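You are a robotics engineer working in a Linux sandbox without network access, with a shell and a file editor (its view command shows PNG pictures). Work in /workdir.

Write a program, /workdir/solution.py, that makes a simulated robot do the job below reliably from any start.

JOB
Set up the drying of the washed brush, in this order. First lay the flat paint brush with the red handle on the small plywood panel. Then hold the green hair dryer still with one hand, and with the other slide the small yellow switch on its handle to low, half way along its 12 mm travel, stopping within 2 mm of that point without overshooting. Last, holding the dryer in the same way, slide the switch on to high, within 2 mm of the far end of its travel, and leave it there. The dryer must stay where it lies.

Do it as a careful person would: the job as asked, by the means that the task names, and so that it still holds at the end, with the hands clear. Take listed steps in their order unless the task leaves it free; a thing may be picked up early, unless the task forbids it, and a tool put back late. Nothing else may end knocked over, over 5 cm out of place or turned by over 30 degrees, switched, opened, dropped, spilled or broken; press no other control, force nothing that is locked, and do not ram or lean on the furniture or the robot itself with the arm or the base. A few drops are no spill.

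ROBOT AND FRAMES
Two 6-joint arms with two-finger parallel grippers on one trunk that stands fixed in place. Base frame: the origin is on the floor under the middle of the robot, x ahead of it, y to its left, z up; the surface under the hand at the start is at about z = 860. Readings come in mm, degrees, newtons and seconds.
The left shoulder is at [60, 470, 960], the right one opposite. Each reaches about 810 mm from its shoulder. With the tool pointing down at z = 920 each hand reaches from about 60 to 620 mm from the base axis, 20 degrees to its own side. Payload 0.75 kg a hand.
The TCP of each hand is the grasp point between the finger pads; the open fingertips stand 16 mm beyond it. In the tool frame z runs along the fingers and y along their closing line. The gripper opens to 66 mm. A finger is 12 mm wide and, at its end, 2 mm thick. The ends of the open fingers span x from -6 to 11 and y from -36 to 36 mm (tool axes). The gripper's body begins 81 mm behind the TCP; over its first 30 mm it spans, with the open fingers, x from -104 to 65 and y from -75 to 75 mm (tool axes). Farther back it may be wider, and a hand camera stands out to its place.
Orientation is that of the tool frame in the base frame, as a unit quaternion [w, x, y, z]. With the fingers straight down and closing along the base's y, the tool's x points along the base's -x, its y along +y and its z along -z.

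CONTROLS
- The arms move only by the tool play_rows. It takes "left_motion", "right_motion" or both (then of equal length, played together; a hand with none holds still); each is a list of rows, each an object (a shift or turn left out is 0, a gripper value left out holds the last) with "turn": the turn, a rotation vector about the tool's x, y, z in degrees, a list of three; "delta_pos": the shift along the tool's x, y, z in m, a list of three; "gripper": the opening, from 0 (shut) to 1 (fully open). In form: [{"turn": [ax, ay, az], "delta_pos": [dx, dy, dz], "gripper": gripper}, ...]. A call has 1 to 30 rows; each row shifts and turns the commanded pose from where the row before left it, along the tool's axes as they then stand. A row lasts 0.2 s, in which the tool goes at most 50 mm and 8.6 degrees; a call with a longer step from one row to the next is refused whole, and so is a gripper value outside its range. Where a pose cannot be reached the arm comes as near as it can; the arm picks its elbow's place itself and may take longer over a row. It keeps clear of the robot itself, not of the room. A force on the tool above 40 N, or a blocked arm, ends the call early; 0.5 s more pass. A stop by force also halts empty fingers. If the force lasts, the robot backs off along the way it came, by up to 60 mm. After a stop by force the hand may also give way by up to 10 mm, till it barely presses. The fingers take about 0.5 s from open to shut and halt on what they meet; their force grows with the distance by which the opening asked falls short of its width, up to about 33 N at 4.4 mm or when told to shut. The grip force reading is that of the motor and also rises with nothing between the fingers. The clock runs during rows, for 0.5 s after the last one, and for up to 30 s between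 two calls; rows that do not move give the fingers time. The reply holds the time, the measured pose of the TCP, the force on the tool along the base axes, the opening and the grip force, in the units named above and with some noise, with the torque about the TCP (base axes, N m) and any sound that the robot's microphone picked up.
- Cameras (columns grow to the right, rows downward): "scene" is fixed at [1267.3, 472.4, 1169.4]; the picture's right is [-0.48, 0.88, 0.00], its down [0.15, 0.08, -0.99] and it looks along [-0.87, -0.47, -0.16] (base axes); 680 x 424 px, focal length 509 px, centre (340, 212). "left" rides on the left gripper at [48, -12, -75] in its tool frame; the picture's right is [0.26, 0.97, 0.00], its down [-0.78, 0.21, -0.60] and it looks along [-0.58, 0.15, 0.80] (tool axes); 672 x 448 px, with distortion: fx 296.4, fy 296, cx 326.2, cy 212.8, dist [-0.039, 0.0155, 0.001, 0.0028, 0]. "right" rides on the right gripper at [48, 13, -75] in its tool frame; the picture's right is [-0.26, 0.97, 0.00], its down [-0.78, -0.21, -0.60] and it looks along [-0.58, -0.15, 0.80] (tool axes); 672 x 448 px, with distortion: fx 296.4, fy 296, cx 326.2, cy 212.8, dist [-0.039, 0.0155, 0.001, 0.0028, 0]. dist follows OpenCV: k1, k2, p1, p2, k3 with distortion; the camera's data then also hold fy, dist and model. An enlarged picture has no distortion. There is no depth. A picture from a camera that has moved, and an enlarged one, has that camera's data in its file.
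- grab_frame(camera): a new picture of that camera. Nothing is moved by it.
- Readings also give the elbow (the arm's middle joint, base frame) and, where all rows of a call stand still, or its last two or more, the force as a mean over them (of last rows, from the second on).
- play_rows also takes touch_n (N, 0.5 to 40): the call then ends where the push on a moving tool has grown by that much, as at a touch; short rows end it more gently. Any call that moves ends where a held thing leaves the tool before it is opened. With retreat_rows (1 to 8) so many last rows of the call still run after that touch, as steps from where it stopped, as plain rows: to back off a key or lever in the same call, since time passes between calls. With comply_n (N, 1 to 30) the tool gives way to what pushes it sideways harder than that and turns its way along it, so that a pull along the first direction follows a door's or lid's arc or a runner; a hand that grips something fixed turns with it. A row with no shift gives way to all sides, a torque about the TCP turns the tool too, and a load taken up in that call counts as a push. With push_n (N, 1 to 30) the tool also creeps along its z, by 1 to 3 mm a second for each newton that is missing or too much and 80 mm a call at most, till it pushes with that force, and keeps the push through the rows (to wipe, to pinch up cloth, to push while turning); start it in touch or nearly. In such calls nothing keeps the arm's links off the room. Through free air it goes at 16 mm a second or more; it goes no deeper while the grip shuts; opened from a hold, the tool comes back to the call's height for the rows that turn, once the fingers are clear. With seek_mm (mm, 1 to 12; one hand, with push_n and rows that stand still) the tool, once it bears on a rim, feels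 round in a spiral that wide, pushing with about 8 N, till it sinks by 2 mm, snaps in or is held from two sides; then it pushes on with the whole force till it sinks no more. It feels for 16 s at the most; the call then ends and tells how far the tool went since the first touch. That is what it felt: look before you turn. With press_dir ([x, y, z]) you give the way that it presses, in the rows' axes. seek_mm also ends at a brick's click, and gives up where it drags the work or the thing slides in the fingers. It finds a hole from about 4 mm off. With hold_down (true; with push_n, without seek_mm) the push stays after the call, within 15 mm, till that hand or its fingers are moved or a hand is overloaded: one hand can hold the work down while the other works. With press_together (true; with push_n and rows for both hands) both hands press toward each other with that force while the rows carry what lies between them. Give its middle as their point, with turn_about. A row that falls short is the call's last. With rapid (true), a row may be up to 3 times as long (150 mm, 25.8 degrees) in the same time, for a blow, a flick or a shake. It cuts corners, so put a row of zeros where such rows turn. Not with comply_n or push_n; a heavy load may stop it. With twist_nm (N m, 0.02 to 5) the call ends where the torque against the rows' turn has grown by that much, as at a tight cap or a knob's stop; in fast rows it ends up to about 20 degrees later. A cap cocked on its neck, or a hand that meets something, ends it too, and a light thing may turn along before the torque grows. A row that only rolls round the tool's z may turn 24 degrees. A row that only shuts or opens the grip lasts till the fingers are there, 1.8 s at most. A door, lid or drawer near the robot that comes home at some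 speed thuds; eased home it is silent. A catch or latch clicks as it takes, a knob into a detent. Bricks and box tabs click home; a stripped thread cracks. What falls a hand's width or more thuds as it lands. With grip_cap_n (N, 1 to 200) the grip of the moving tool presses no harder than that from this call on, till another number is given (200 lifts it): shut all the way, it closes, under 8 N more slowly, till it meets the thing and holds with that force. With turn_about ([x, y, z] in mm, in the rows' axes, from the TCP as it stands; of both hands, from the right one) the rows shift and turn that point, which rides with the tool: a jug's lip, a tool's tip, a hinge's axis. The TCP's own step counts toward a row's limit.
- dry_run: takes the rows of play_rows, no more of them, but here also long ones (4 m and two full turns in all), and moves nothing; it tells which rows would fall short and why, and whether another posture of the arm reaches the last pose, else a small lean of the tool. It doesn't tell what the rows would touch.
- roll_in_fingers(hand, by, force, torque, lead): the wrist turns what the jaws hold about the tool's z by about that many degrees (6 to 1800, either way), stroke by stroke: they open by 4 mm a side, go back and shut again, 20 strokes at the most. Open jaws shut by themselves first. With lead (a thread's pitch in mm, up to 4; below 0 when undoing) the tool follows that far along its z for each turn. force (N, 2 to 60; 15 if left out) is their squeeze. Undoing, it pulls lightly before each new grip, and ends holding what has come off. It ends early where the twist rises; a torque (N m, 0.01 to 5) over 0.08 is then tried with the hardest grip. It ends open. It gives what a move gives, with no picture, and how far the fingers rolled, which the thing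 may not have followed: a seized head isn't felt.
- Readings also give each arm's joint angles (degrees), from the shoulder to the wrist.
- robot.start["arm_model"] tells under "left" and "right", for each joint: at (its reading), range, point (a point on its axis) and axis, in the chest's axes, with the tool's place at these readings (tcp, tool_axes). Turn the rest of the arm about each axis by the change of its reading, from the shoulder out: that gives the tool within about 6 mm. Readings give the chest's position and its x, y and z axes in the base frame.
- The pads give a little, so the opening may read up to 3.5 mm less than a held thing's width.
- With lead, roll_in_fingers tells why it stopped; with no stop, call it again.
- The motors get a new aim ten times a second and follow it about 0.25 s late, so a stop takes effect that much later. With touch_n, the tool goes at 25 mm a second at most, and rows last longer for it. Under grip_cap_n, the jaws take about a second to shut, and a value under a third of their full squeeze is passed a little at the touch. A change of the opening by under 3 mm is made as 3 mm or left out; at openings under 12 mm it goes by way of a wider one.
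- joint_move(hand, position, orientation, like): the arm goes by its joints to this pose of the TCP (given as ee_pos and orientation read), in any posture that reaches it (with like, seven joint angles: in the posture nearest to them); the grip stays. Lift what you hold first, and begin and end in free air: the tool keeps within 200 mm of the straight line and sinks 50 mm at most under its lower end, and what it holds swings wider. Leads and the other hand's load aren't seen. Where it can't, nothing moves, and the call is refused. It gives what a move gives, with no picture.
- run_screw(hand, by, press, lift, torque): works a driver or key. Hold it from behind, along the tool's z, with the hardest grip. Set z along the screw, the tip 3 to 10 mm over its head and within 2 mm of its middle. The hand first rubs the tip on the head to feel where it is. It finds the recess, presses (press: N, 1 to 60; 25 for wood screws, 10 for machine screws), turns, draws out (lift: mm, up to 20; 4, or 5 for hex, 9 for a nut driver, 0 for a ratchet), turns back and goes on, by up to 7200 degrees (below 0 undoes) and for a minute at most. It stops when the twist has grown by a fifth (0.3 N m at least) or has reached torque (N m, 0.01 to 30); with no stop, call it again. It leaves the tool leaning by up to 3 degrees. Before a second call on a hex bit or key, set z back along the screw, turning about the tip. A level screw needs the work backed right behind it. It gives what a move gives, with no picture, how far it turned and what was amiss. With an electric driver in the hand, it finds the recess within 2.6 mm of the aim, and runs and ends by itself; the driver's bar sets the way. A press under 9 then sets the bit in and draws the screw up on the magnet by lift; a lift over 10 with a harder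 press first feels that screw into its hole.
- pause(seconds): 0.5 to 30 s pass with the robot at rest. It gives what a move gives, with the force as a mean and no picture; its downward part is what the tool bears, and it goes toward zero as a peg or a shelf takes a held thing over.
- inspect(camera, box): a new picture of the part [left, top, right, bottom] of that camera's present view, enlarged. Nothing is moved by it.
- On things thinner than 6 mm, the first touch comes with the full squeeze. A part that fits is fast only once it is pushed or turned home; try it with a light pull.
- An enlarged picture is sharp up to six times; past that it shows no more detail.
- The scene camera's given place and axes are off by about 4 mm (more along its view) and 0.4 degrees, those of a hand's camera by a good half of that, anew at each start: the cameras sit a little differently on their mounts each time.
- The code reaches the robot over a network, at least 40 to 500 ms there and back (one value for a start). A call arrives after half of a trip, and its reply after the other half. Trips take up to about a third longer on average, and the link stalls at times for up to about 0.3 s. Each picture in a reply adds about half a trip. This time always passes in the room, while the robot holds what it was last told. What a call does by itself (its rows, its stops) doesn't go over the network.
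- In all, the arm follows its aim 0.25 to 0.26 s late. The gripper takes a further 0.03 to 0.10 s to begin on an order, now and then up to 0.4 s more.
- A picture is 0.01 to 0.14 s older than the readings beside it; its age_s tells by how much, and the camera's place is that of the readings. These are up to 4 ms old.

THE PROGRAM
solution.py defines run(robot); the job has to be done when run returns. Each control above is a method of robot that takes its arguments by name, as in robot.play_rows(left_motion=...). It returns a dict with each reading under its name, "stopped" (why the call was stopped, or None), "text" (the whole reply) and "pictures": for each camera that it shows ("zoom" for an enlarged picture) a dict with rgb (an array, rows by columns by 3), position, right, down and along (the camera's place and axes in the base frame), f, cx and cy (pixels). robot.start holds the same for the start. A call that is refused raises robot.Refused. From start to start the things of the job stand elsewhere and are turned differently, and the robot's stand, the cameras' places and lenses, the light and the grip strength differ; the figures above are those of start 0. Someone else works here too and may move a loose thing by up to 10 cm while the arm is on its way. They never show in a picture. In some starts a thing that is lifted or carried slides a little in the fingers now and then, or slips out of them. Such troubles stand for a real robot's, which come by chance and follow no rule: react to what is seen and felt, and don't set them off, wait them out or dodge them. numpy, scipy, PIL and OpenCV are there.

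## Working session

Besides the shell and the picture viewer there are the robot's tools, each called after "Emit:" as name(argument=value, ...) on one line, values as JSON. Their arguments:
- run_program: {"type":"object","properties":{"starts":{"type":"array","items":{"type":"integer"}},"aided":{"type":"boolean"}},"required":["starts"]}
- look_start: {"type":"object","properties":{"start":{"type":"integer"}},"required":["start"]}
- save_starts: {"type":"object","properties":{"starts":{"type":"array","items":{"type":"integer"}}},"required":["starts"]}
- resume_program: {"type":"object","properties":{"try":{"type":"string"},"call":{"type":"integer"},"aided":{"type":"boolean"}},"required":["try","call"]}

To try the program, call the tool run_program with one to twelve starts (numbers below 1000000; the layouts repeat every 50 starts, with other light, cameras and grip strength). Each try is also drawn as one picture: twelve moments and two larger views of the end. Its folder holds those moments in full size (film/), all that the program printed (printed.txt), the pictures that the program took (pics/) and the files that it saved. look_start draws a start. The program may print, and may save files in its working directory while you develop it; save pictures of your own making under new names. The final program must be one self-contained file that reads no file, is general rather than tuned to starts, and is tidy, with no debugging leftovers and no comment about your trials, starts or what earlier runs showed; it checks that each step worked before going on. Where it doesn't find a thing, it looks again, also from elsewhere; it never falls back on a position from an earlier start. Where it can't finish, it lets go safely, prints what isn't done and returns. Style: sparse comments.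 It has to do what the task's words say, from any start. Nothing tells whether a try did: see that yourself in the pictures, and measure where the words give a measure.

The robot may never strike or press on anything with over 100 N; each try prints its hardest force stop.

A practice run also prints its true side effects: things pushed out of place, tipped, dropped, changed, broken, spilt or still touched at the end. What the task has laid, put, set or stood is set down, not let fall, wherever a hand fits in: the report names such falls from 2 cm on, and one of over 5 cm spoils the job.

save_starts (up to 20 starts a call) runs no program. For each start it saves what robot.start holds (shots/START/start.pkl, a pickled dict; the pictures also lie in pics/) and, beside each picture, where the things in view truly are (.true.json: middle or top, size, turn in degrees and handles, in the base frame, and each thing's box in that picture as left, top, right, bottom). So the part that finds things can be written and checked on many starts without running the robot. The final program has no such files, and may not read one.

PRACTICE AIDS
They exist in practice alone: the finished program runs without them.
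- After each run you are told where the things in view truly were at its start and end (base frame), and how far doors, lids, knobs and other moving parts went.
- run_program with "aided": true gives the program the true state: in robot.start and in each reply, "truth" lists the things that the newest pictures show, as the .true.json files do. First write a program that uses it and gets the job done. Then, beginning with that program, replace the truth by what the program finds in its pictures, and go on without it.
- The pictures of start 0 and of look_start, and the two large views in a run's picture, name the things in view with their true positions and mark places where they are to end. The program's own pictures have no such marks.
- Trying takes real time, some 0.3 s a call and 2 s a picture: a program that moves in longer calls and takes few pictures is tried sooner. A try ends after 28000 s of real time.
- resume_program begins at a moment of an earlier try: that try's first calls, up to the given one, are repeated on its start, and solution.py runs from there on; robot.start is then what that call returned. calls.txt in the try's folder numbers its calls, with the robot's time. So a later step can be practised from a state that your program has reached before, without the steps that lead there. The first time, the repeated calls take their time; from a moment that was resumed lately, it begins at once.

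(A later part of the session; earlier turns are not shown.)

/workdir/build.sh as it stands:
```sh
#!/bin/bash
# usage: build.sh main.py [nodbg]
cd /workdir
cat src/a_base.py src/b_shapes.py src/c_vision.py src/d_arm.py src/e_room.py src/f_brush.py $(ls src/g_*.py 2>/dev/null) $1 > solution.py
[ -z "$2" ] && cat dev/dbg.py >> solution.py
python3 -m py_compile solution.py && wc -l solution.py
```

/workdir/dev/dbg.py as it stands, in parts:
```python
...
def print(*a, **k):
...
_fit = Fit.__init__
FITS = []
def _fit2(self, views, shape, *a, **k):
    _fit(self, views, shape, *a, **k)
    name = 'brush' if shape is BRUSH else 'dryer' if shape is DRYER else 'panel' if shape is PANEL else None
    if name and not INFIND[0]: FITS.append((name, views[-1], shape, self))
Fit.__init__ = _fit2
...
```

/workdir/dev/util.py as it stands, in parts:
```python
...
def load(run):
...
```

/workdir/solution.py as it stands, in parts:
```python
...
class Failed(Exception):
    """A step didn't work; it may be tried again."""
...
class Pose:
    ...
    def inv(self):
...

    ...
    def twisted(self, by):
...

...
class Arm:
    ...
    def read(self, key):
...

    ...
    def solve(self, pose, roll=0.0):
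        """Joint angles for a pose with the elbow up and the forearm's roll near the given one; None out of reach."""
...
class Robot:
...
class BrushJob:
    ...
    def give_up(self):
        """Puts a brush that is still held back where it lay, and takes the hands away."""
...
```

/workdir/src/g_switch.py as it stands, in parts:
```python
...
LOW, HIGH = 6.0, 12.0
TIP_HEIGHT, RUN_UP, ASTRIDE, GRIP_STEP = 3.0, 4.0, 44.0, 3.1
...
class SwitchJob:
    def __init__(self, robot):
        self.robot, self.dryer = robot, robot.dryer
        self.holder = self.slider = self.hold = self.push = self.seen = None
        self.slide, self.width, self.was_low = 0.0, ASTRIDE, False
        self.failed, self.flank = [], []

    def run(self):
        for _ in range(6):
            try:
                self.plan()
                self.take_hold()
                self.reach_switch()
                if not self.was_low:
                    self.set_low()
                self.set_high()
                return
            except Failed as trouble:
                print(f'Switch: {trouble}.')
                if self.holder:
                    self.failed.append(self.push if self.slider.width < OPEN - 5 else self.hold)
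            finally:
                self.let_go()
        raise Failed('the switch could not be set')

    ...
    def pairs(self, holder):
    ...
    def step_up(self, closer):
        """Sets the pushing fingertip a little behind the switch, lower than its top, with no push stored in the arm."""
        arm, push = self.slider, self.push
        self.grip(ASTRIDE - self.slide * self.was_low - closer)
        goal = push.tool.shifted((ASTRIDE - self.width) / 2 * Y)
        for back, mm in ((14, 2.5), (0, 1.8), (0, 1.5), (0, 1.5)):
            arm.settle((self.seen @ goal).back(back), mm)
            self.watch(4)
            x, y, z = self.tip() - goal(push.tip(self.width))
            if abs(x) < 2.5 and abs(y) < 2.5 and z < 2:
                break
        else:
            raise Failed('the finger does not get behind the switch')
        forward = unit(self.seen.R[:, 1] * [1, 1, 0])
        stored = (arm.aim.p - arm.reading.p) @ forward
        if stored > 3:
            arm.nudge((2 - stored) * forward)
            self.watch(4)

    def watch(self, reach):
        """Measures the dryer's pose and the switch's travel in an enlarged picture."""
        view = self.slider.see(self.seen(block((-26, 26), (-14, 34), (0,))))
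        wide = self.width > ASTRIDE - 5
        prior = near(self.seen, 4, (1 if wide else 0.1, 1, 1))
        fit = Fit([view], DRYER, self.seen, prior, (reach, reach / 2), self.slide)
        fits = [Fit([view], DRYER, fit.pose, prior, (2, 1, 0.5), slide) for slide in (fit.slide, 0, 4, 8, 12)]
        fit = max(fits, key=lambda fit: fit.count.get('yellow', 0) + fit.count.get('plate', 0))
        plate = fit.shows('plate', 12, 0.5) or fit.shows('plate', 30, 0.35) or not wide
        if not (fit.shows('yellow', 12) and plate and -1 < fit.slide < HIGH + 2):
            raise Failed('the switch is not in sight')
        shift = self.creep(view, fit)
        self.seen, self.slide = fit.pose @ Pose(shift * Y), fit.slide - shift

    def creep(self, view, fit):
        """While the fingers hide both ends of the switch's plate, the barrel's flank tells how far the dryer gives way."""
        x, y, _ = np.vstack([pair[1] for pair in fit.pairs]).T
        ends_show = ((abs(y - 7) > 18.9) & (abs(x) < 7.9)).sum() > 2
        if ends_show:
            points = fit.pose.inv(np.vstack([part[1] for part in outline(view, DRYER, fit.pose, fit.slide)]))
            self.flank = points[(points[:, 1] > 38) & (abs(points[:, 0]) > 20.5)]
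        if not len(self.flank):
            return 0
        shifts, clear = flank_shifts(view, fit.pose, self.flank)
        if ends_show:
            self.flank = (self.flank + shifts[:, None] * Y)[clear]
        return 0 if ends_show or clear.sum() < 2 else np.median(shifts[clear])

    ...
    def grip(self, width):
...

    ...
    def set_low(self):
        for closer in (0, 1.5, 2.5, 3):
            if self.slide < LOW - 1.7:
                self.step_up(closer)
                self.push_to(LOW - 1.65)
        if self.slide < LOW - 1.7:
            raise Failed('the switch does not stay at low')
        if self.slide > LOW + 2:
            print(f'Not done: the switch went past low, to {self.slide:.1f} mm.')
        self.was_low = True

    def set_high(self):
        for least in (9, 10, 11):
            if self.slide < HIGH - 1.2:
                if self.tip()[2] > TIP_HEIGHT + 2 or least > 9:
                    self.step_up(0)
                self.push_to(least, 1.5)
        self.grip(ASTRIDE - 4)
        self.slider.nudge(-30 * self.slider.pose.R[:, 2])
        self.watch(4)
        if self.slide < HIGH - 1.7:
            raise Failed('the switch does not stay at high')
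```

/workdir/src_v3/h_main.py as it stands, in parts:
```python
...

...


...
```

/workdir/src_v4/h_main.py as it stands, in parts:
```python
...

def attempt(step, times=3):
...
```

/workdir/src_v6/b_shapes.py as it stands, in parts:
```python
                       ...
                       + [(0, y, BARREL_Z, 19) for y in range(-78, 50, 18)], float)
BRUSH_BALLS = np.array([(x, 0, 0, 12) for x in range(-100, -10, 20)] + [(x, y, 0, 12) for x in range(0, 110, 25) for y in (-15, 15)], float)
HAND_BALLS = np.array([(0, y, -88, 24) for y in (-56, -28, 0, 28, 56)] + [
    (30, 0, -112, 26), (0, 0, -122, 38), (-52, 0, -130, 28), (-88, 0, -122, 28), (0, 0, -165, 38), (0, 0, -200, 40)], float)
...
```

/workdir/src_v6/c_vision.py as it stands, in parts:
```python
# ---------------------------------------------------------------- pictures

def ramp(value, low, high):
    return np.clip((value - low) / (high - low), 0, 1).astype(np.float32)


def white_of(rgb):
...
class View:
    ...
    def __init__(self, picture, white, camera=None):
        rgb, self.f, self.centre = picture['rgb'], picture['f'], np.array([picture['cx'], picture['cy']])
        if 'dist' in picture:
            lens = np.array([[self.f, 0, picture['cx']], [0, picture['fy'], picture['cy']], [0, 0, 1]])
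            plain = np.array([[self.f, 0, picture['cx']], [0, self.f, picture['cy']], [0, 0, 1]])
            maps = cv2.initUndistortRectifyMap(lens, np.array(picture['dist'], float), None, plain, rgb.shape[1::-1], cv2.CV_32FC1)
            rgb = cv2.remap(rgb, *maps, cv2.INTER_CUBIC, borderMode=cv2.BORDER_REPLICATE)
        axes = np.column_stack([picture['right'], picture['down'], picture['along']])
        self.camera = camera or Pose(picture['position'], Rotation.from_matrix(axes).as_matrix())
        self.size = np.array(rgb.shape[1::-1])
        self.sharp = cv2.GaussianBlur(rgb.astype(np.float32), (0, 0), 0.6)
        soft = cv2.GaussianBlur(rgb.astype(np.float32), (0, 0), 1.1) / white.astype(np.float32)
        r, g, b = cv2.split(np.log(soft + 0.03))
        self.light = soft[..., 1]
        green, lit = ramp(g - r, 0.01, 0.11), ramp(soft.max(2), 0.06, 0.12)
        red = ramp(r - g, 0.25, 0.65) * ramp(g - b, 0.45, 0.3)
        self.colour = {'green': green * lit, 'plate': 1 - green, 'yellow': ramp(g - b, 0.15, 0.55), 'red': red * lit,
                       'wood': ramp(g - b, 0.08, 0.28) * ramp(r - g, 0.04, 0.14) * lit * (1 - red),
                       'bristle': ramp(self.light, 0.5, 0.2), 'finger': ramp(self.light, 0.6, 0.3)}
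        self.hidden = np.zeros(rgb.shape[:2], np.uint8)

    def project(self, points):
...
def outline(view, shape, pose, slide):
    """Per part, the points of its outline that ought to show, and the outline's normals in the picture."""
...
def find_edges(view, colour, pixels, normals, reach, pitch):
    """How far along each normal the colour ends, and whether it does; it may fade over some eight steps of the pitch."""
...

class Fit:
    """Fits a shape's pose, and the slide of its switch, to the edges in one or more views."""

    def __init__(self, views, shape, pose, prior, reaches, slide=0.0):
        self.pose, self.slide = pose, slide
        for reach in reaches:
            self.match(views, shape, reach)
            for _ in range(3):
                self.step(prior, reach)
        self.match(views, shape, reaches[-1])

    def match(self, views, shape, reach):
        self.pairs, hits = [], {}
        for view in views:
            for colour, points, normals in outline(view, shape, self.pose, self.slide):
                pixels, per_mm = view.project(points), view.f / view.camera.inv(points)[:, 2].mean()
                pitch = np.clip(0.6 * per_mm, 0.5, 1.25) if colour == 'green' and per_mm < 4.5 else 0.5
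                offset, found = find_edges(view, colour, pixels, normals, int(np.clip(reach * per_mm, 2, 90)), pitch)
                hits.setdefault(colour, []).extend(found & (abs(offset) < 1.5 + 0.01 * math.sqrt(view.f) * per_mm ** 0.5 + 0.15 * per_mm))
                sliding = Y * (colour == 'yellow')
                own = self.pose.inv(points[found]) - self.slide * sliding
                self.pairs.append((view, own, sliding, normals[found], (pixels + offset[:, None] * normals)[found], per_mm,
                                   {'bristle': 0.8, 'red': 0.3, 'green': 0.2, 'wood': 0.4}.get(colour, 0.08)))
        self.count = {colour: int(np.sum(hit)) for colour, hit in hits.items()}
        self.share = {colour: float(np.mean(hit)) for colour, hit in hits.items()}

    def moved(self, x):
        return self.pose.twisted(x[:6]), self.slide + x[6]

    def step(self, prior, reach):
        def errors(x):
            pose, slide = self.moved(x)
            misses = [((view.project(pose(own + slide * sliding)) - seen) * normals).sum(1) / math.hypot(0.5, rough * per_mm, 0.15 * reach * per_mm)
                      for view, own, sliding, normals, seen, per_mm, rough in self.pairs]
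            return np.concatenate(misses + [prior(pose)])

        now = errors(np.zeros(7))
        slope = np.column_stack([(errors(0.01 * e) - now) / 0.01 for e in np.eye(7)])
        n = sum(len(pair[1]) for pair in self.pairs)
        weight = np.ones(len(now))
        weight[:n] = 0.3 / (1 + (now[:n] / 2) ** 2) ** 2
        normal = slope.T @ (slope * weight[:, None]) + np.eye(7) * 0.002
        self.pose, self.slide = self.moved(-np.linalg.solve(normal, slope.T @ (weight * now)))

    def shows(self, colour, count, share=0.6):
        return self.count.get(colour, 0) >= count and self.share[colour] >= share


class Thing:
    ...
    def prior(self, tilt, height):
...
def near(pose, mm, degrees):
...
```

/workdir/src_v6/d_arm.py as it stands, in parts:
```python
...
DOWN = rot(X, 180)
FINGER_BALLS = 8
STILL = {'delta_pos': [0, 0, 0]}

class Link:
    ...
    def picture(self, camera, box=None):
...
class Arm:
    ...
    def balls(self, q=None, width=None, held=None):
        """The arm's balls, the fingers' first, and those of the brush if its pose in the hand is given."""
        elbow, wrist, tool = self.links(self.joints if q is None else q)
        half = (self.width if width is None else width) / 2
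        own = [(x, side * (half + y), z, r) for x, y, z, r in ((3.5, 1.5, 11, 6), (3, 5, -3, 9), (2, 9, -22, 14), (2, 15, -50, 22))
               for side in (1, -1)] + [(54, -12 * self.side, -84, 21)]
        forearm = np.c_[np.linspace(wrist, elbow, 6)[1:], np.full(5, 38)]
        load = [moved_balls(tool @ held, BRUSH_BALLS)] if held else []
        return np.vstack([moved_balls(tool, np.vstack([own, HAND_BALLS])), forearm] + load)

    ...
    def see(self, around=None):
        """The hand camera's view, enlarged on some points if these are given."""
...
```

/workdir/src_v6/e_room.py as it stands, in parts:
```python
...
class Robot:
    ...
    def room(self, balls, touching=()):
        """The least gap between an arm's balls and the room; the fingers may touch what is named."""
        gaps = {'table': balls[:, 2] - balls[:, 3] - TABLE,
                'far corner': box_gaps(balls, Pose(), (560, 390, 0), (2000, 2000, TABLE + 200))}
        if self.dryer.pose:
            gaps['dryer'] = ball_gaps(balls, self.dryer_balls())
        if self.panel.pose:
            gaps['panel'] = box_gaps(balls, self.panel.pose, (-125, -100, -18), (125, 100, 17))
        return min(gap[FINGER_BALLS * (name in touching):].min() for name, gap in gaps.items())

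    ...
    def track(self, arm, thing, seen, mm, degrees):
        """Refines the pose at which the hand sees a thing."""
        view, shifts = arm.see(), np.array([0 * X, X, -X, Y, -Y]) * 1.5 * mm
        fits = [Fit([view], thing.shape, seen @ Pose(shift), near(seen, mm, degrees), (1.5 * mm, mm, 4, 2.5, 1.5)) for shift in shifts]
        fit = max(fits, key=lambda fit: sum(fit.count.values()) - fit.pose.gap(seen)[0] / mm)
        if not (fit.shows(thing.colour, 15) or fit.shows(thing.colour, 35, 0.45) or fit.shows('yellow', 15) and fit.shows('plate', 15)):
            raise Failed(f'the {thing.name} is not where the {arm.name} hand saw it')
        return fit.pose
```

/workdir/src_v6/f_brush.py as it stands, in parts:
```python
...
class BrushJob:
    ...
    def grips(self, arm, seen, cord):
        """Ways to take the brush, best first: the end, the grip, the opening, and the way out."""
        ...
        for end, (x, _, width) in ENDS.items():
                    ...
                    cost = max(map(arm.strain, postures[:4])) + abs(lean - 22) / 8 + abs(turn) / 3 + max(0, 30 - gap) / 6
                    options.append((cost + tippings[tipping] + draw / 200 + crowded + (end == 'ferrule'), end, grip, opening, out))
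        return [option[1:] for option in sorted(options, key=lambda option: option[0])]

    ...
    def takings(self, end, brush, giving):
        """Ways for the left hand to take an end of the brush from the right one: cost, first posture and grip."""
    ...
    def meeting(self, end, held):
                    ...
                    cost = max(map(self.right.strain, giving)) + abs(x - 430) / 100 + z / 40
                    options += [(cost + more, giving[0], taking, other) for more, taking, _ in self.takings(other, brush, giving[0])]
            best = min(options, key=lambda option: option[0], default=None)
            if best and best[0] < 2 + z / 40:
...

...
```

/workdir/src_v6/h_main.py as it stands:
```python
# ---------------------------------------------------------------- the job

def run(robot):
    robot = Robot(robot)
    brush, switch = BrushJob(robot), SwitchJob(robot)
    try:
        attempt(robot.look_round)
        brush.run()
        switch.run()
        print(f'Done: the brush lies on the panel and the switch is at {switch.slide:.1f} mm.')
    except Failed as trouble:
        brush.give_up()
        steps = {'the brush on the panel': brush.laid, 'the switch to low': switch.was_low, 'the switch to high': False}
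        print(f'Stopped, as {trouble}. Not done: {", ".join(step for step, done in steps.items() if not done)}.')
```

```bash
cd /workdir && python3 - <<'E'
import re
def sub(p, a, b, n=1):
    s=open(p).read(); assert s.count(a)>=1, (p,a); 
    if n: assert s.count(a)==n, (p,a,s.count(a))
    open(p,'w').write(s.replace(a,b))
for p in ('c_vision','d_arm','e_room','g_switch'):
    sub(f'src/{p}.py','Fit([view],','Fit(view,',0)
p='src/c_vision.py'
s=open(p).read()
a=s.index('class Fit:'); b=s.index('    def shows(self')
s=s[:a]+'''class Fit:
    """Fits a shape's pose, and the slide of its switch, to the edges in a view."""

    def __init__(self, view, shape, pose, prior, reaches, slide=0.0):
        self.view, self.shape, self.pose, self.slide = view, shape, pose, slide
        for reach in reaches:
            self.match(reach)
            for _ in range(3):
                self.step(prior, reach)
        self.match(reaches[-1])

    def match(self, reach):
        view, self.pairs, hits = self.view, [], {}
        for colour, points, normals in outline(view, self.shape, self.pose, self.slide):
            pixels, per_mm = view.project(points), view.f / view.camera.inv(points)[:, 2].mean()
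            pitch = np.clip(0.6 * per_mm, 0.5, 1.25) if colour == 'green' and per_mm < 4.5 else 0.5
            offset, found = find_edges(view, colour, pixels, normals, int(np.clip(reach * per_mm, 2, 90)), pitch)
            close = abs(offset) < 1.5 + 0.01 * math.sqrt(view.f * per_mm) + 0.15 * per_mm
            hits.setdefault(colour, []).extend(found & close)
            sliding = Y * (colour == 'yellow')
            own = self.pose.inv(points[found]) - self.slide * sliding
            spread = math.hypot(0.5, ROUGH.get(colour, 0.08) * per_mm, 0.15 * reach * per_mm)
            self.pairs.append((own, sliding, normals[found], (pixels + offset[:, None] * normals)[found], spread))
        self.count = {colour: int(np.sum(hit)) for colour, hit in hits.items()}
        self.share = {colour: float(np.mean(hit)) for colour, hit in hits.items()}

    def moved(self, x):
        return self.pose.twisted(x[:6]), self.slide + x[6]

    def step(self, prior):
        def errors(x):
            pose, slide = self.moved(x)
            misses = [((self.view.project(pose(own + slide * sliding)) - seen) * normals).sum(1) / spread
                      for own, sliding, normals, seen, spread in self.pairs]
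            return np.concatenate(misses + [prior(pose)])

        now = errors(np.zeros(7))
        slope = np.column_stack([(errors(0.01 * e) - now) / 0.01 for e in np.eye(7)])
        n = sum(len(pair[0]) for pair in self.pairs)
        weight = np.ones(len(now))
        weight[:n] = 0.3 / (1 + (now[:n] / 2) ** 2) ** 2
        normal = slope.T @ (slope * weight[:, None]) + np.eye(7) * 0.002
        self.pose, self.slide = self.moved(-np.linalg.solve(normal, slope.T @ (weight * now)))

'''.replace('self.step(prior, reach)','self.step(prior)')+s[b:]
s=s.replace('''# ---------------------------------------------------------------- pictures

''','''# ---------------------------------------------------------------- pictures

ROUGH = {'bristle': 0.8, 'red': 0.3, 'green': 0.2, 'wood': 0.4}  # mm by which an outline may stray from its shape


''')
open(p,'w').write(s)
p='src/g_switch.py'
sub(p,"np.vstack([pair[1] for pair in fit.pairs]).T","np.vstack([pair[0] for pair in fit.pairs]).T")
sub(p,"""        self.slide, self.width, self.was_low = 0.0, ASTRIDE, False
""","""        self.slide, self.width, self.low, self.high = 0.0, ASTRIDE, None, None
""")
sub(p,"if not self.was_low:","if self.low is None:")
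sub(p,"self.grip(ASTRIDE - self.slide * self.was_low - closer)","self.grip(ASTRIDE - closer - (self.slide if self.low else 0))")
sub(p,"""        if self.slide > LOW + 2:
            print(f'Not done: the switch went past low, to {self.slide:.1f} mm.')
        self.was_low = True
""","""        self.low = self.slide
        print(f'The switch rests at {self.low:.1f} mm.')
""")
sub(p,"""            raise Failed('the switch does not stay at high')
""","""            raise Failed('the switch does not stay at high')
        self.high = self.slide
        print(f'The switch rests at {self.high:.1f} mm.')
""")
open('src/h_main.py','w').write('''# ---------------------------------------------------------------- the job

def run(robot):
    robot = Robot(robot)
    brush, switch = BrushJob(robot), SwitchJob(robot)
    try:
        attempt(robot.look_round)
        brush.run()
        switch.run()
    except Failed as trouble:
        print(f'Stopped, as {trouble}.')
        brush.give_up()
    steps = {'the brush on the panel': brush.laid, 'the switch to low': switch.low and abs(switch.low - LOW) <= 2,
             'the switch to high': switch.high}
    undone = [step for step, done in steps.items() if not done]
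    print(f'Not done: {", ".join(undone)}.' if undone else 'Done: the brush lies on the panel and the dryer runs on high.')
''')
sub('dev/dbg.py',"def _fit2(self, views, shape,","def _fit2(self, view, shape,")
sub('dev/dbg.py',"_fit(self, views, shape","_fit(self, view, shape")
sub('dev/dbg.py',"views[-1]","view")
E
./build.sh src/h_main.py nodbg; python3 -m pyflakes solution.py; awk 'length>130{print FILENAME": "FNR": "length}' src/*.py; python3 - <<'E'
import json,glob
S=set()
for f in glob.glob('/workdir/shots/*/pics/*.true.json'):
    d=json.load(open(f)); 
    T=d if isinstance(d,list) else d.get('things',d)
    for t in T:
        if 'can' in t['name'] or 'shard' in t['name'] or t['name'] not in ('paint brush','plywood painting panel','hair dryer','hair dryer switch','hair dryer impeller'): S.add((t['name'],tuple(round(v) for v in t['centre'])))
for s in sorted(S): print(s)
E
```

```text
1406 solution.py
src/b_shapes.py: 58: 140
src/c_vision.py: 25: 131
src/d_arm.py: 85: 131
src/e_room.py: 177: 133
src/e_room.py: 179: 136
src/f_brush.py: 99: 131
src/f_brush.py: 164: 133
('black spray can', (635, 450, 943))
('black spray can', (635, 500, 943))
('black spray can', (685, 450, 943))
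('grey painted glass shard', (421, 806, 865))
('grey painted glass shard', (421, 856, 865))
('grey painted glass shard', (471, 806, 865))
('spray can cap', (635, 450, 1034))
('spray can cap', (635, 500, 1034))
('spray can cap', (685, 450, 1034))
('spray can cap', (770, 415, 1034))
('spray can cap', (770, 465, 1034))
('spray can cap', (820, 415, 1034))
('spray nozzle', (597, 622, 1008))
('spray nozzle', (647, 622, 1008))
('webbing spray can', (597, 622, 929))
('webbing spray can', (597, 672, 929))
('webbing spray can', (647, 622, 929))
('white painted glass shard', (478, 805, 865))
('white painted glass shard', (528, 805, 865))
('white spray can', (770, 415, 943))
('white spray can', (770, 465, 943))
python3.13: No module named pyflakes
```

```bash
cd /workdir && python3 - <<'E'
def sub(p, a, b):
    s=open(p).read(); assert s.count(a)==1, (p,a,s.count(a))
    open(p,'w').write(s.replace(a,b))
sub('src/b_shapes.py',"""range(-100, -10, 20)] + [(x, y, 0, 12)""","""range(-100, -10, 20)]
                       + [(x, y, 0, 12)""")
sub('src/c_vision.py',"""            maps = cv2.initUndistortRectifyMap(lens, np.array(picture['dist'], float), None, plain, rgb.shape[1::-1], cv2.CV_32FC1)
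""","""            maps = cv2.initUndistortRectifyMap(lens, np.float64(picture['dist']), None, plain, rgb.shape[1::-1], cv2.CV_32FC1)
""")
sub('src/d_arm.py',"""        own = [(x, side * (half + y), z, r) for x, y, z, r in ((3.5, 1.5, 11, 6), (3, 5, -3, 9), (2, 9, -22, 14), (2, 15, -50, 22))
               for side in (1, -1)] + [(54, -12 * self.side, -84, 21)]
""","""        own = [(x, side * (half + y), z, r) for x, y, z, r in FINGER for side in (1, -1)] + [(54, -12 * self.side, -84, 21)]
""")
sub('src/d_arm.py',"""FINGER_BALLS = 8
""","")
sub('src/b_shapes.py',"""HAND_BALLS = ""","""FINGER_BALLS = [(3.5, 1.5, 11, 6), (3, 5, -3, 9), (2, 9, -22, 14), (2, 15, -50, 22)]
HAND_BALLS = """)
sub('src/d_arm.py',"""        own = [(x, side * (half + y), z, r) for x, y, z, r in FINGER for side in (1, -1)] + [(54, -12 * self.side, -84, 21)]
""","""        own = [(x, side * (half + y), z, r) for x, y, z, r in FINGER_BALLS for side in (1, -1)]
        camera = (54, -12 * self.side, -84, 21)
""")
sub('src/d_arm.py',"np.vstack([own, HAND_BALLS])","np.vstack([own, camera, HAND_BALLS])")
sub('src/e_room.py',"gap[FINGER_BALLS * (name in touching):]","gap[2 * len(FINGER_BALLS) * (name in touching):]")
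sub('src/e_room.py',"""        view, shifts = arm.see(), np.array([0 * X, X, -X, Y, -Y]) * 1.5 * mm
        fits = [Fit(view, thing.shape, seen @ Pose(shift), near(seen, mm, degrees), (1.5 * mm, mm, 4, 2.5, 1.5)) for shift in shifts]
""","""        view, starts = arm.see(), [seen @ Pose(1.5 * mm * way) for way in (0 * X, X, -X, Y, -Y)]
        fits = [Fit(view, thing.shape, start, near(seen, mm, degrees), (1.5 * mm, mm, 4, 2.5, 1.5)) for start in starts]
""")
sub('src/e_room.py',"""        if not (fit.shows(thing.colour, 15) or fit.shows(thing.colour, 35, 0.45) or fit.shows('yellow', 15) and fit.shows('plate', 15)):
""","""        switch = fit.shows('yellow', 15) and fit.shows('plate', 15)
        if not (fit.shows(thing.colour, 15) or fit.shows(thing.colour, 35, 0.45) or switch):
""")
sub('src/f_brush.py',"""                    options.append((cost + tippings[tipping] + draw / 200 + crowded + (end == 'ferrule'), end, grip, opening, out))
""","""                    cost += tippings[tipping] + draw / 200 + crowded + (end == 'ferrule')
                    options.append((cost, end, grip, opening, out))
""")
sub('src/f_brush.py',"""                    options += [(cost + more, giving[0], taking, other) for more, taking, _ in self.takings(other, brush, giving[0])]
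""","""                    takings = self.takings(other, brush, giving[0])
                    options += [(cost + more, giving[0], taking, other) for more, taking, _ in takings]
""")
E
./build.sh src/h_main.py nodbg; awk 'length>130{print FILENAME": "FNR": "length}' src/*.py; python3 - <<'E'
import ast,re,collections
s=open('/workdir/solution.py').read()
t=ast.parse(s)
names=set()
for n in ast.walk(t):
    if isinstance(n,(ast.FunctionDef,ast.ClassDef)): names.add(n.name)
    if isinstance(n,ast.Name) and isinstance(n.ctx,ast.Store): names.add(n.id)
    if isinstance(n,ast.Attribute) and isinstance(n.ctx,ast.Store): names.add(n.attr)
    if isinstance(n,ast.arg): names.add(n.arg)
for n in sorted(names):
    if len(re.findall(r'\b'+n+r'\b',s))<2: print('unused',n)
# per-function unused args/locals
for f in ast.walk(t):
    if isinstance(f,ast.FunctionDef):
        st={n.id for n in ast.walk(f) if isinstance(n,ast.Name) and isinstance(n.ctx,ast.Store)}|{a.arg for a in f.args.args}
        ld={n.id for n in ast.walk(f) if isinstance(n,ast.Name) and isinstance(n.ctx,ast.Load)}
        u=st-ld-{'_','self'}
        if u: print(f.name,u)
E
cp solution.py /tmp/final_candidate.py
```

```text
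1410 solution.py
unused __call__
unused __matmul__
```

Emit:
run_program(starts=[105,114])

```text
start 105: the program ran to its end; ended at 342 s after 187 calls; force stops 1, the hardest at 40 N; side effects: none; picture: runs/026_start105/film.png
truly, at the start (base frame, mm): paint brush middle [483.0, -467.0, 868.0], turned 138.0 degrees; plywood painting panel middle [464.0, 196.0, 869.0], turned -80.0 degrees; hair dryer middle [564.0, -240.0, 891.0], turned 91.0 degrees; hair dryer switch middle [578.0, -198.0, 911.0], slid to -0.0 (shut 0.0, open 12.0); hair dryer impeller middle [497.0, -186.0, 900.0], turned to -1.5 degrees (shut 0.0, open 360.0)
truly, at the end (base frame, mm): paint brush middle [447.0, 200.0, 886.0], turned 103.0 degrees; plywood painting panel middle [461.0, 196.0, 869.0], turned -80.0 degrees; hair dryer middle [565.0, -242.0, 891.0], turned 92.0 degrees; hair dryer switch middle [567.0, -200.0, 912.0], slid to 12.0 (shut 0.0, open 12.0); spray can cap middle [635.0, 450.0, 1034.0], turned -80.0 degrees; spray nozzle middle [597.0, 622.0, 1008.0], slid to -0.0 (shut 0.0, open 3.0); black spray can middle [635.0, 450.0, 943.0], turned -80.0 degrees; webbing spray can middle [597.0, 622.0, 929.0], turned -53.0 degrees; hair dryer impeller middle [498.0, -188.0, 900.0], turned to 336180.0 degrees (shut 0.0, open 360.0); spray can cap middle [770.0, 415.0, 1034.0], turned -105.0 degrees
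truly, parts that move: hair dryer switch slides from 0 (shut) to 12 (open) mm: -0 at the start, -0 to 12 on the way, 12 at the end; hair dryer impeller turns from 0 (shut) to 360 (open) degrees: -1.5 at the start, -1.5 to 336180 on the way, 336180 at the end; spray nozzle slides from 0 (shut) to 3 (open) mm: -0 at the start, -0 to -0 on the way, -0 at the end
Switch: the dryer is not where the left hand saw it.
The switch rests at 5.1 mm.
The switch rests at 12.0 mm.
Done: the brush lies on the panel and the dryer runs on high.

start 114: the program ran to its end; ended at 233 s after 150 calls; force stops 0; side effects: none; picture: runs/026_start114/film.png
truly, at the start (base frame, mm): paint brush middle [511.0, -387.0, 868.0], turned -109.0 degrees; plywood painting panel middle [452.0, 176.0, 869.0], turned 174.0 degrees; hair dryer middle [408.0, -69.0, 891.0], turned -115.0 degrees; hair dryer switch middle [376.0, -101.0, 910.0], slid to -0.0 (shut 0.0, open 12.0)
truly, at the end (base frame, mm): paint brush middle [458.0, 186.0, 886.0], turned -5.0 degrees; plywood painting panel middle [452.0, 180.0, 869.0], turned 173.0 degrees; hair dryer middle [409.0, -71.0, 891.0], turned -115.0 degrees; hair dryer switch middle [388.0, -107.0, 912.0], slid to 12.0 (shut 0.0, open 12.0); black spray can middle [635.0, 500.0, 943.0], turned -80.0 degrees
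truly, parts that move: hair dryer switch slides from 0 (shut) to 12 (open) mm: -0 at the start, -0 to 12 on the way, 12 at the end
The switch rests at 6.0 mm.
The switch rests at 11.9 mm.
Done: the brush lies on the panel and the dryer runs on high.
```

```bash
cd /workdir && grep -n -i 'stop\|force' runs/026_start105/calls.txt | head; sed -n 95,140p runs/026_start105/calls.txt | cut -c1-200; ls runs/026_start105
```

```text
95 184.6 s grab_frame
96 186.8 s play_rows
97 188.6 s play_rows
98 190.3 s play_rows
99 192.0 s play_rows
100 199.0 s play_rows
101 201.7 s play_rows
102 203.5 s play_rows
103 203.9 s grab_frame
104 209.7 s play_rows
105 210.2 s grab_frame
106 213.9 s play_rows
107 214.3 s grab_frame
108 218.2 s play_rows
109 224.6 s play_rows
110 225.1 s grab_frame
111 229.9 s play_rows
112 230.3 s grab_frame
113 232.6 s play_rows
114 233.8 s play_rows
115 234.2 s grab_frame
116 236.8 s play_rows
117 238.0 s play_rows
118 239.2 s play_rows
119 240.4 s play_rows
120 241.6 s play_rows
121 242.7 s play_rows
122 243.8 s play_rows
123 244.9 s play_rows
124 246.1 s play_rows
125 247.2 s play_rows
126 248.3 s play_rows
127 249.5 s play_rows
128 250.7 s play_rows
129 251.8 s play_rows
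130 253.0 s play_rows
131 254.2 s play_rows
132 255.3 s play_rows
133 256.5 s play_rows
134 257.6 s play_rows
135 258.8 s play_rows
136 259.9 s play_rows
137 261.1 s play_rows
138 262.2 s play_rows
139 264.1 s play_rows
140 268.1 s play_rows
calls.txt
film
film.png
pics
printed.txt
solution.py
```

View /workdir/runs/026_start105/film.png

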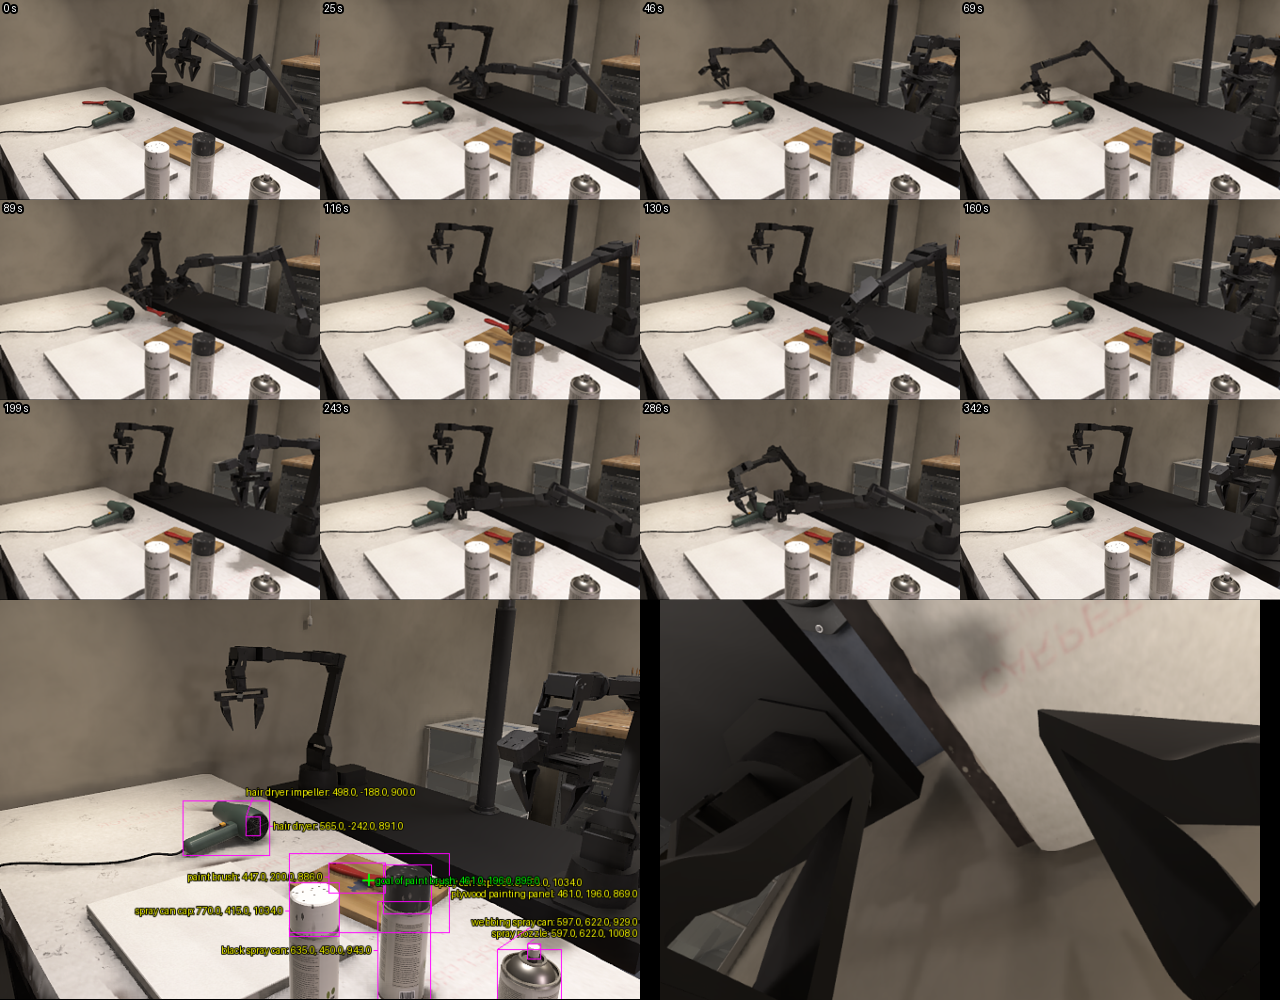

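```bash
cd /workdir && ./build.sh src/h_main.py
```

```text
1515 solution.py
```

Emit:
run_program(starts=[105,155,205], aided=true)

```text
start 105: the program ran to its end; ended at 295 s after 166 calls; force stops 0; side effects: none; picture: runs/027_start105/film.png
truly, at the start (base frame, mm): paint brush middle [483.0, -467.0, 868.0], turned 138.0 degrees; plywood painting panel middle [464.0, 196.0, 869.0], turned -80.0 degrees; hair dryer middle [564.0, -240.0, 891.0], turned 91.0 degrees; hair dryer switch middle [578.0, -198.0, 911.0], slid to -0.0 (shut 0.0, open 12.0); hair dryer impeller middle [497.0, -186.0, 900.0], turned to -1.5 degrees (shut 0.0, open 360.0)
truly, at the end (base frame, mm): paint brush middle [449.0, 198.0, 886.0], turned 103.0 degrees; plywood painting panel middle [461.0, 197.0, 869.0], turned -80.0 degrees; hair dryer middle [564.0, -241.0, 891.0], turned 91.0 degrees; hair dryer switch middle [567.0, -199.0, 912.0], slid to 12.0 (shut 0.0, open 12.0); spray can cap middle [635.0, 450.0, 1034.0], turned -80.0 degrees; spray nozzle middle [597.0, 622.0, 1008.0], slid to -0.0 (shut 0.0, open 3.0); black spray can middle [635.0, 450.0, 943.0], turned -80.0 degrees; webbing spray can middle [597.0, 622.0, 929.0], turned -53.0 degrees; hair dryer impeller middle [498.0, -187.0, 900.0], turned to 347771.9 degrees (shut 0.0, open 360.0); spray can cap middle [770.0, 415.0, 1034.0], turned -105.0 degrees
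truly, parts that move: hair dryer switch slides from 0 (shut) to 12 (open) mm: -0 at the start, -0 to 12 on the way, 12 at the end; hair dryer impeller turns from 0 (shut) to 360 (open) degrees: -1.5 at the start, -1.5 to 347772 on the way, 347772 at the end; spray nozzle slides from 0 (shut) to 3 (open) mm: -0 at the start, -0 to -0 on the way, -0 at the end
right handle | left ferrule | laid c80 | hold left 0/0 | s=6.4/6.4 | c147 The switch rests at 6.4 mm. | s=12.1/12.0 | c158 The switch rests at 12.1 mm. | c166 Done: the brush lies on the panel and the dryer runs on high.

start 155: the program ran to its end; ended at 251 s after 168 calls; force stops 0; side effects: none; picture: runs/027_start155/film.png
truly, at the start (base frame, mm): paint brush middle [483.0, -467.0, 868.0], turned 138.0 degrees; plywood painting panel middle [464.0, 196.0, 869.0], turned -80.0 degrees; hair dryer middle [564.0, -240.0, 891.0], turned 91.0 degrees; hair dryer switch middle [578.0, -198.0, 911.0], slid to -0.0 (shut 0.0, open 12.0); spray can cap middle [635.0, 450.0, 1034.0], turned -80.0 degrees; spray nozzle middle [597.0, 622.0, 1008.0], slid to -0.0 (shut 0.0, open 3.0); black spray can middle [635.0, 450.0, 943.0], turned -80.0 degrees; webbing spray can middle [597.0, 622.0, 929.0], turned -53.0 degrees; spray can cap middle [770.0, 415.0, 1034.0], turned -105.0 degrees; white spray can middle [770.0, 415.0, 943.0], turned -105.0 degrees; grey painted glass shard middle [421.0, 806.0, 865.0], turned -90.0 degrees; white painted glass shard middle [478.0, 805.0, 865.0], turned -90.0 degrees
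truly, at the end (base frame, mm): paint brush middle [466.0, 205.0, 886.0], turned 103.0 degrees; plywood painting panel middle [464.0, 196.0, 869.0], turned -80.0 degrees; hair dryer middle [564.0, -242.0, 891.0], turned 91.0 degrees; hair dryer switch middle [566.0, -200.0, 912.0], slid to 12.0 (shut 0.0, open 12.0); spray can cap middle [635.0, 450.0, 1034.0], turned -80.0 degrees; black spray can middle [635.0, 450.0, 943.0], turned -80.0 degrees
truly, parts that move: hair dryer switch slides from 0 (shut) to 12 (open) mm: -0 at the start, -0 to 12 on the way, 12 at the end; spray nozzle slides from 0 (shut) to 3 (open) mm: -0 at the start, -0 to -0 on the way, -0 at the end; hair dryer impeller turns from 0 (shut) to 360 (open) degrees: -1.5 at the start, -1.5 to -1.5 on the way, -1.5 at the end
right handle | left ferrule | laid c77 | hold left 0/0 | s=5.7/5.6 | c146 The switch rests at 5.7 mm. | s=12.0/12.0 | c161 The switch rests at 12.1 mm. | c168 Done: the brush lies on the panel and the dryer runs on high.

start 205: the program ran to its end; ended at 310 s after 196 calls; force stops 0; side effects: none; picture: runs/027_start205/film.png
truly, at the start (base frame, mm): paint brush middle [483.0, -467.0, 868.0], turned 138.0 degrees; plywood painting panel middle [464.0, 196.0, 869.0], turned -80.0 degrees; hair dryer middle [564.0, -240.0, 891.0], turned 91.0 degrees; hair dryer switch middle [578.0, -198.0, 911.0], slid to -0.0 (shut 0.0, open 12.0); spray can cap middle [635.0, 450.0, 1034.0], turned -80.0 degrees; spray nozzle middle [597.0, 622.0, 1008.0], slid to -0.0 (shut 0.0, open 3.0); hair dryer impeller middle [497.0, -186.0, 900.0], turned to -1.5 degrees (shut 0.0, open 360.0); black spray can middle [635.0, 450.0, 943.0], turned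 -80.0 degrees; webbing spray can middle [597.0, 622.0, 929.0], turned -53.0 degrees; spray can cap middle [770.0, 415.0, 1034.0], turned -105.0 degrees; white spray can middle [770.0, 415.0, 943.0], turned -105.0 degrees; grey painted glass shard middle [421.0, 806.0, 865.0], turned -90.0 degrees; white painted glass shard middle [478.0, 805.0, 865.0], turned -90.0 degrees
truly, at the end (base frame, mm): paint brush middle [459.0, 196.0, 886.0], turned -76.0 degrees; plywood painting panel middle [456.0, 195.0, 869.0], turned -78.0 degrees; hair dryer middle [564.0, -241.0, 891.0], turned 92.0 degrees; hair dryer switch middle [567.0, -199.0, 912.0], slid to 12.0 (shut 0.0, open 12.0); spray can cap middle [635.0, 450.0, 1034.0], turned -80.0 degrees; black spray can middle [635.0, 450.0, 943.0], turned -80.0 degrees; webbing spray can middle [597.0, 622.0, 929.0], turned -53.0 degrees; hair dryer impeller middle [497.0, -187.0, 900.0], turned to 257411.8 degrees (shut 0.0, open 360.0); spray can cap middle [770.0, 415.0, 1034.0], turned -105.0 degrees
truly, parts that move: hair dryer switch slides from 0 (shut) to 12 (open) mm: -0 at the start, -0 to 12 on the way, 12 at the end; spray nozzle slides from 0 (shut) to 3 (open) mm: -0 at the start, -0 to -0 on the way, -0 at the end; hair dryer impeller turns from 0 (shut) to 360 (open) degrees: -1.5 at the start, -1.6 to 257412 on the way, 257412 at the end
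right handle | c36    [stopped] 36 stopped in row 8 (right hand): the held thing left the tool; the commanded pose is now the | c36 Brush: the right arm was stopped: stopped in row 8 (right hand): the held thing left the tool; the commanded pose is now the measured one. | right ferrule | left handle | laid c99 | c111 Switch: the dryer is not where the left hand saw it. | hold left 0/0 | s=4.6/4.6 | c174 The switch rests at 4.6 mm. | s=11.7/12.0 | c189 The switch rests at 12.0 mm. | c196 Done: the brush lies on the panel and the dryer runs on high.
```

```bash
cd /workdir && grep -n -B12 -A22 'not where' runs/027_start205/dbg.txt | cut -c1-260; cat runs/026_start105/calls.txt | awk '{printf "%s:%s:%s ", $1,$2,substr($4,1,4)}'
```

```text
74- go c101-102 0.0s right [ 27.1   8.1  77.4  -1.2  64.5 152.4] miss [ 4.   2.3 -3.3] w 66.0
75-  f021 c103 find dryer [ 577.5 -198.2  907.1] 91.5 up [-0.5  7.7] err [-0.8 -0.1  2.  -0.5  0.   0.5] {'yellow': (29, 1.0), 'plate': (56, 0.93), 'green': (193, 0.99)}
76- learn c103-103 0.0s True right dryer L [-0.1 -0.1  0.1  0.6 -0.3  1.7] R [-0.3 -0.3 -0.3  1.7  0.2 -0.3] up [-0.1  7.9] err [-1.   0.5  1.9 -0.1  0.2  0.4] lens [ 45.4  11.4 -72.4] True
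77- go c103-104 0.0s right [ -0.  -16.5  99.8   0.   96.8 152.5] miss [-3.2 -0.2  1.9] w 66.0
78- go c104-105 0.0s left [ -56.1   41.5   48.1    2.4   30.5 -152.8] miss [ 1.2 -1.3 10.3] w 66.0
79-  f022 c106 find dryer [ 577.2 -197.1  907.2] 92.0 up [0.1 7.8] err [-1.1  1.1  2.1  0.1  0.1  1. ] {'yellow': (23, 0.85), 'plate': (43, 0.9), 'green': (155, 0.86)}
80- learn c106-106 0.0s True left dryer L [-0.1 -0.1  0.1  0.5 -0.3  1.7] R [-0.3 -0.4 -0.3  1.9  0.2 -0.6] up [-0.   7.9] err [-1.3  0.9  1.9 -0.   0.2  0.8] lens [ 45.4 -10.1 -71.3] True
81- plan c99-106 2.0s holder left w 0 cost 9.8 at [31.3 99.9 23.9] z [-0.5 -0.8 -0.1] push 2.5 x [ 0.8 -0.1  0.5] z [ 0.5 -0.1 -0.8]
82- go c106-107 0.0s left [-68.4  46.4  60.   93.5  36.7 -12.6] miss [-1.  -0.3  4. ] w 66.0
83-  f023 c108 fit dryer [ 580.3 -201.7  912.9] 90.8 up [-1.5  7.4] err [ 2.  -3.6  7.8 -1.5 -0.3 -0.2] {'yellow': (29, 1.0), 'plate': (9, 0.56), 'green': (52, 0.55)}
84- settle c108-110 0.0s left miss [ 2.5  0.1  1.  -0.5  0.1 -0.1] lag [ -2.5   0.  -10.3]
85-  f024 c111 fit dryer [ 579.9 -202.2  909.5] 91.1 up [-1.7  7.7] err [ 1.6 -4.1  4.4 -1.7 -0.   0.1] {'yellow': (29, 1.0), 'plate': (20, 0.48), 'green': (14, 0.19)}
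86:Switch: the dryer is not where the left hand saw it.
87- jaws c111-112 0.0s right (66.0,) w 66.0 F 0.2
88- go c114-116 0.1s left [ -0.  -16.5  99.8   0.   96.8   1.5] miss [-4.2 -1.1  6. ] w 66.0
89- jaws c116-117 0.0s left (66.0,) w 66.0 F 0.0
90-  f025 c118 find dryer [ 577.1 -197.3  908. ] 91.4 up [-0.4  7.6] err [-1.2  0.8  2.8 -0.4 -0.1  0.4] {'yellow': (8, 1.0), 'plate': (9, 0.75), 'green': (122, 0.75)}
91- go c118-119 0.0s right [ 27.    7.7  78.   -1.2  64.4 152.4] miss [ 4.3  3.7 -2.6] w 66.0
92-  f026 c120 find dryer [ 577.5 -197.6  907.1] 91.5 up [-0.3  7.8] err [-0.8  0.5  2.  -0.3  0.1  0.5] {'yellow': (29, 1.0), 'plate': (58, 0.95), 'green': (190, 1.0)}
93- learn c120-120 0.0s True right dryer L [-0.1 -0.2  0.2  0.5 -0.2  1.7] R [-0.4 -0.3 -0.2  2.1  0.1 -0.6] up [0.  7.9] err [-0.8  1.2  1.9  0.   0.2  0.5] lens [ 45.4  11.4 -72.4] True
94- go c120-121 0.0s right [ -0.  -16.5  99.8   0.   96.8 152.8] miss [-2.2  0.4  1.5] w 66.0
95- go c121-122 0.1s left [ -56.    41.3   48.4    2.4   30.3 -152.8] miss [ 0.7 -1.9  9.6] w 66.0
96-  f027 c123 find dryer [ 577.  -196.8  906.8] 91.8 up [0.2 8. ] err [-1.3  1.3  1.7  0.2  0.3  0.8] {'yellow': (23, 0.85), 'plate': (44, 0.9), 'green': (156, 0.86)}
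97- learn c123-123 0.0s True left dryer L [-0.1 -0.2  0.2  0.5 -0.3  1.8] R [-0.4 -0.4 -0.2  2.1  0.1 -0.7] up [0.1 7.9] err [-1.   1.4  1.9  0.1  0.2  0.7] lens [ 45.4 -10.1 -71.3] True
98- plan c117-123 2.3s holder left w 0 cost 9.8 at [42.1 83.4 27.1] z [-1.  -0.2 -0.2] push 1.6 x [0.8 0.  0.5] z [ 0.5 -0.  -0.8]
99- go c123-124 0.0s left [-43.4  46.2  60.1 -93.4  36.7  12.6] miss [0.3 0.6 3. ] w 66.0
100-  f028 c125 fit dryer [ 573.3 -202.   909.4] 90.8 up [-0.3  7.9] err [-5.  -3.9  4.3 -0.3  0.2 -0.2] {'yellow': (28, 1.0), 'plate': (28, 0.62), 'green': (76, 0.54)}
101- settle c125-127 0.0s left miss [-0.1 -2.2  0.7 -0.3 -0.3 -0.1] lag [ 0.2  1.6 -9.1]
102-  f029 c128 fit dryer [ 573.1 -200.1  907.9] 91.1 up [0.1 8.1] err [-5.2 -2.   2.8  0.1  0.5  0.1] {'yellow': (34, 0.97), 'plate': (36, 0.68), 'green': (67, 0.44)}
103- jaws c128-129 0.0s left (0,) w 0.0 F 14.2
104- settle c129-129 0.0s left miss [ 0.  -0.5  1.2  0.3  0.4  0.4] lag [ -0.1   1.  -10.4]
105- lower c129-149 0.1s left True tip [ 492.4 -177.   946.9] F [-9.7, 11.9, 12.5]
106- take_hold c123-149 0.7s None
107- jaws c149-150 0.0s right (44.0,) w 44.1 F 0.0
108- go c150-151 0.0s right [ 11.5  48.9  29.4  33.7 101.2 109. ] miss [-0.2  3.8 -4. ] w 44.1
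1:0.5:grab 2:6.2:play 3:9.4:play 4:9.8:grab 5:16.3:play 6:20.2:play 7:20.6:grab 8:24.8:play 9:25.2:grab 10:32.4:play 11:35.8:play 12:36.2:grab 13:37.1:grab 14:40.8:play 15:41.3:grab 16:46.1:play 17:46.5:grab 18:48.8:play 19:49.9:play 20:51.0:play 21:51.4:grab 22:54.0:play 23:55.1:play 24:56.3:play 25:57.5:play 26:58.6:play 27:59.8:play 28:61.0:play 29:62.2:play 30:63.4:play 31:64.7:play 32:65.8:play 33:67.0:play 34:68.9:play 35:70.9:play 36:76.5:play 37:77.7:play 38:83.1:play 39:83.5:grab 40:85.2:play 41:86.4:play 42:87.6:play 43:88.8:play 44:89.9:play 45:91.0:play 46:92.1:play 47:92.5:grab 48:94.8:play 49:96.4:play 50:97.5:play 51:98.0:grab 52:99.8:play 53:100.9:play 54:102.1:play 55:104.0:play 56:106.0:play 57:108.0:play 58:112.0:play 59:116.3:play 60:116.8:grab 61:118.5:play 62:119.7:play 63:120.9:play 64:122.0:play 65:123.2:play 66:124.5:play 67:125.6:play 68:126.7:play 69:127.9:play 70:129.0:play 71:130.1:play 72:131.3:play 73:133.2:play 74:135.1:play 75:138.2:play 76:141.6:play 77:142.0:grab 78:143.0:grab 79:147.1:play 80:152.0:play 81:152.4:grab 82:156.1:play 83:156.6:grab 84:160.4:play 85:166.8:play 86:167.2:grab 87:175.3:play 88:175.8:grab 89:178.2:play 90:179.3:play 91:180.5:play 92:181.6:play 93:183.0:play 94:184.2:play 95:184.6:grab 96:186.8:play 97:188.6:play 98:190.3:play 99:192.0:play 100:199.0:play 101:201.7:play 102:203.5:play 103:203.9:grab 104:209.7:play 105:210.2:grab 106:213.9:play 107:214.3:grab 108:218.2:play 109:224.6:play 110:225.1:grab 111:229.9:play 112:230.3:grab 113:232.6:play 114:233.8:play 115:234.2:grab 116:236.8:play 117:238.0:play 118:239.2:play 119:240.4:play 120:241.6:play 121:242.7:play 122:243.8:play 123:244.9:play 124:246.1:play 125:247.2:play 126:248.3:play 127:249.5:play 128:250.7:play 129:251.8:play 130:253.0:play 131:254.2:play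 132:255.3:play 133:256.5:play 134:257.6:play 135:258.8:play 136:259.9:play 137:261.1:play 138:262.2:play 139:264.1:play 140:268.1:play 141:268.5:grab 142:269.5:insp 143:271.4:play 144:272.8:play 145:273.9:play 146:274.4:insp 147:276.1:play 148:277.2:play 149:277.6:insp 150:279.1:play 151:280.3:play 152:281.6:play 153:282.7:play 154:283.8:play 155:285.0:play 156:286.1:play 157:286.5:insp 158:288.9:play 159:289.3:insp 160:291.5:play 161:291.9:insp 162:294.1:play 163:294.6:insp 164:296.7:play 165:297.1:insp 166:299.5:play 167:302.9:paus 168:303.4:insp 169:305.0:play 170:306.9:play 171:307.3:insp 172:309.0:play 173:310.7:play 174:311.1:insp 175:313.4:play 176:316.9:paus 177:317.3:insp 178:319.4:play 179:321.0:play 180:321.5:insp 181:324.0:play 182:327.9:play 183:329.9:play 184:332.0:play 185:333.7:play 186:339.9:play 187:342.1:play 
```

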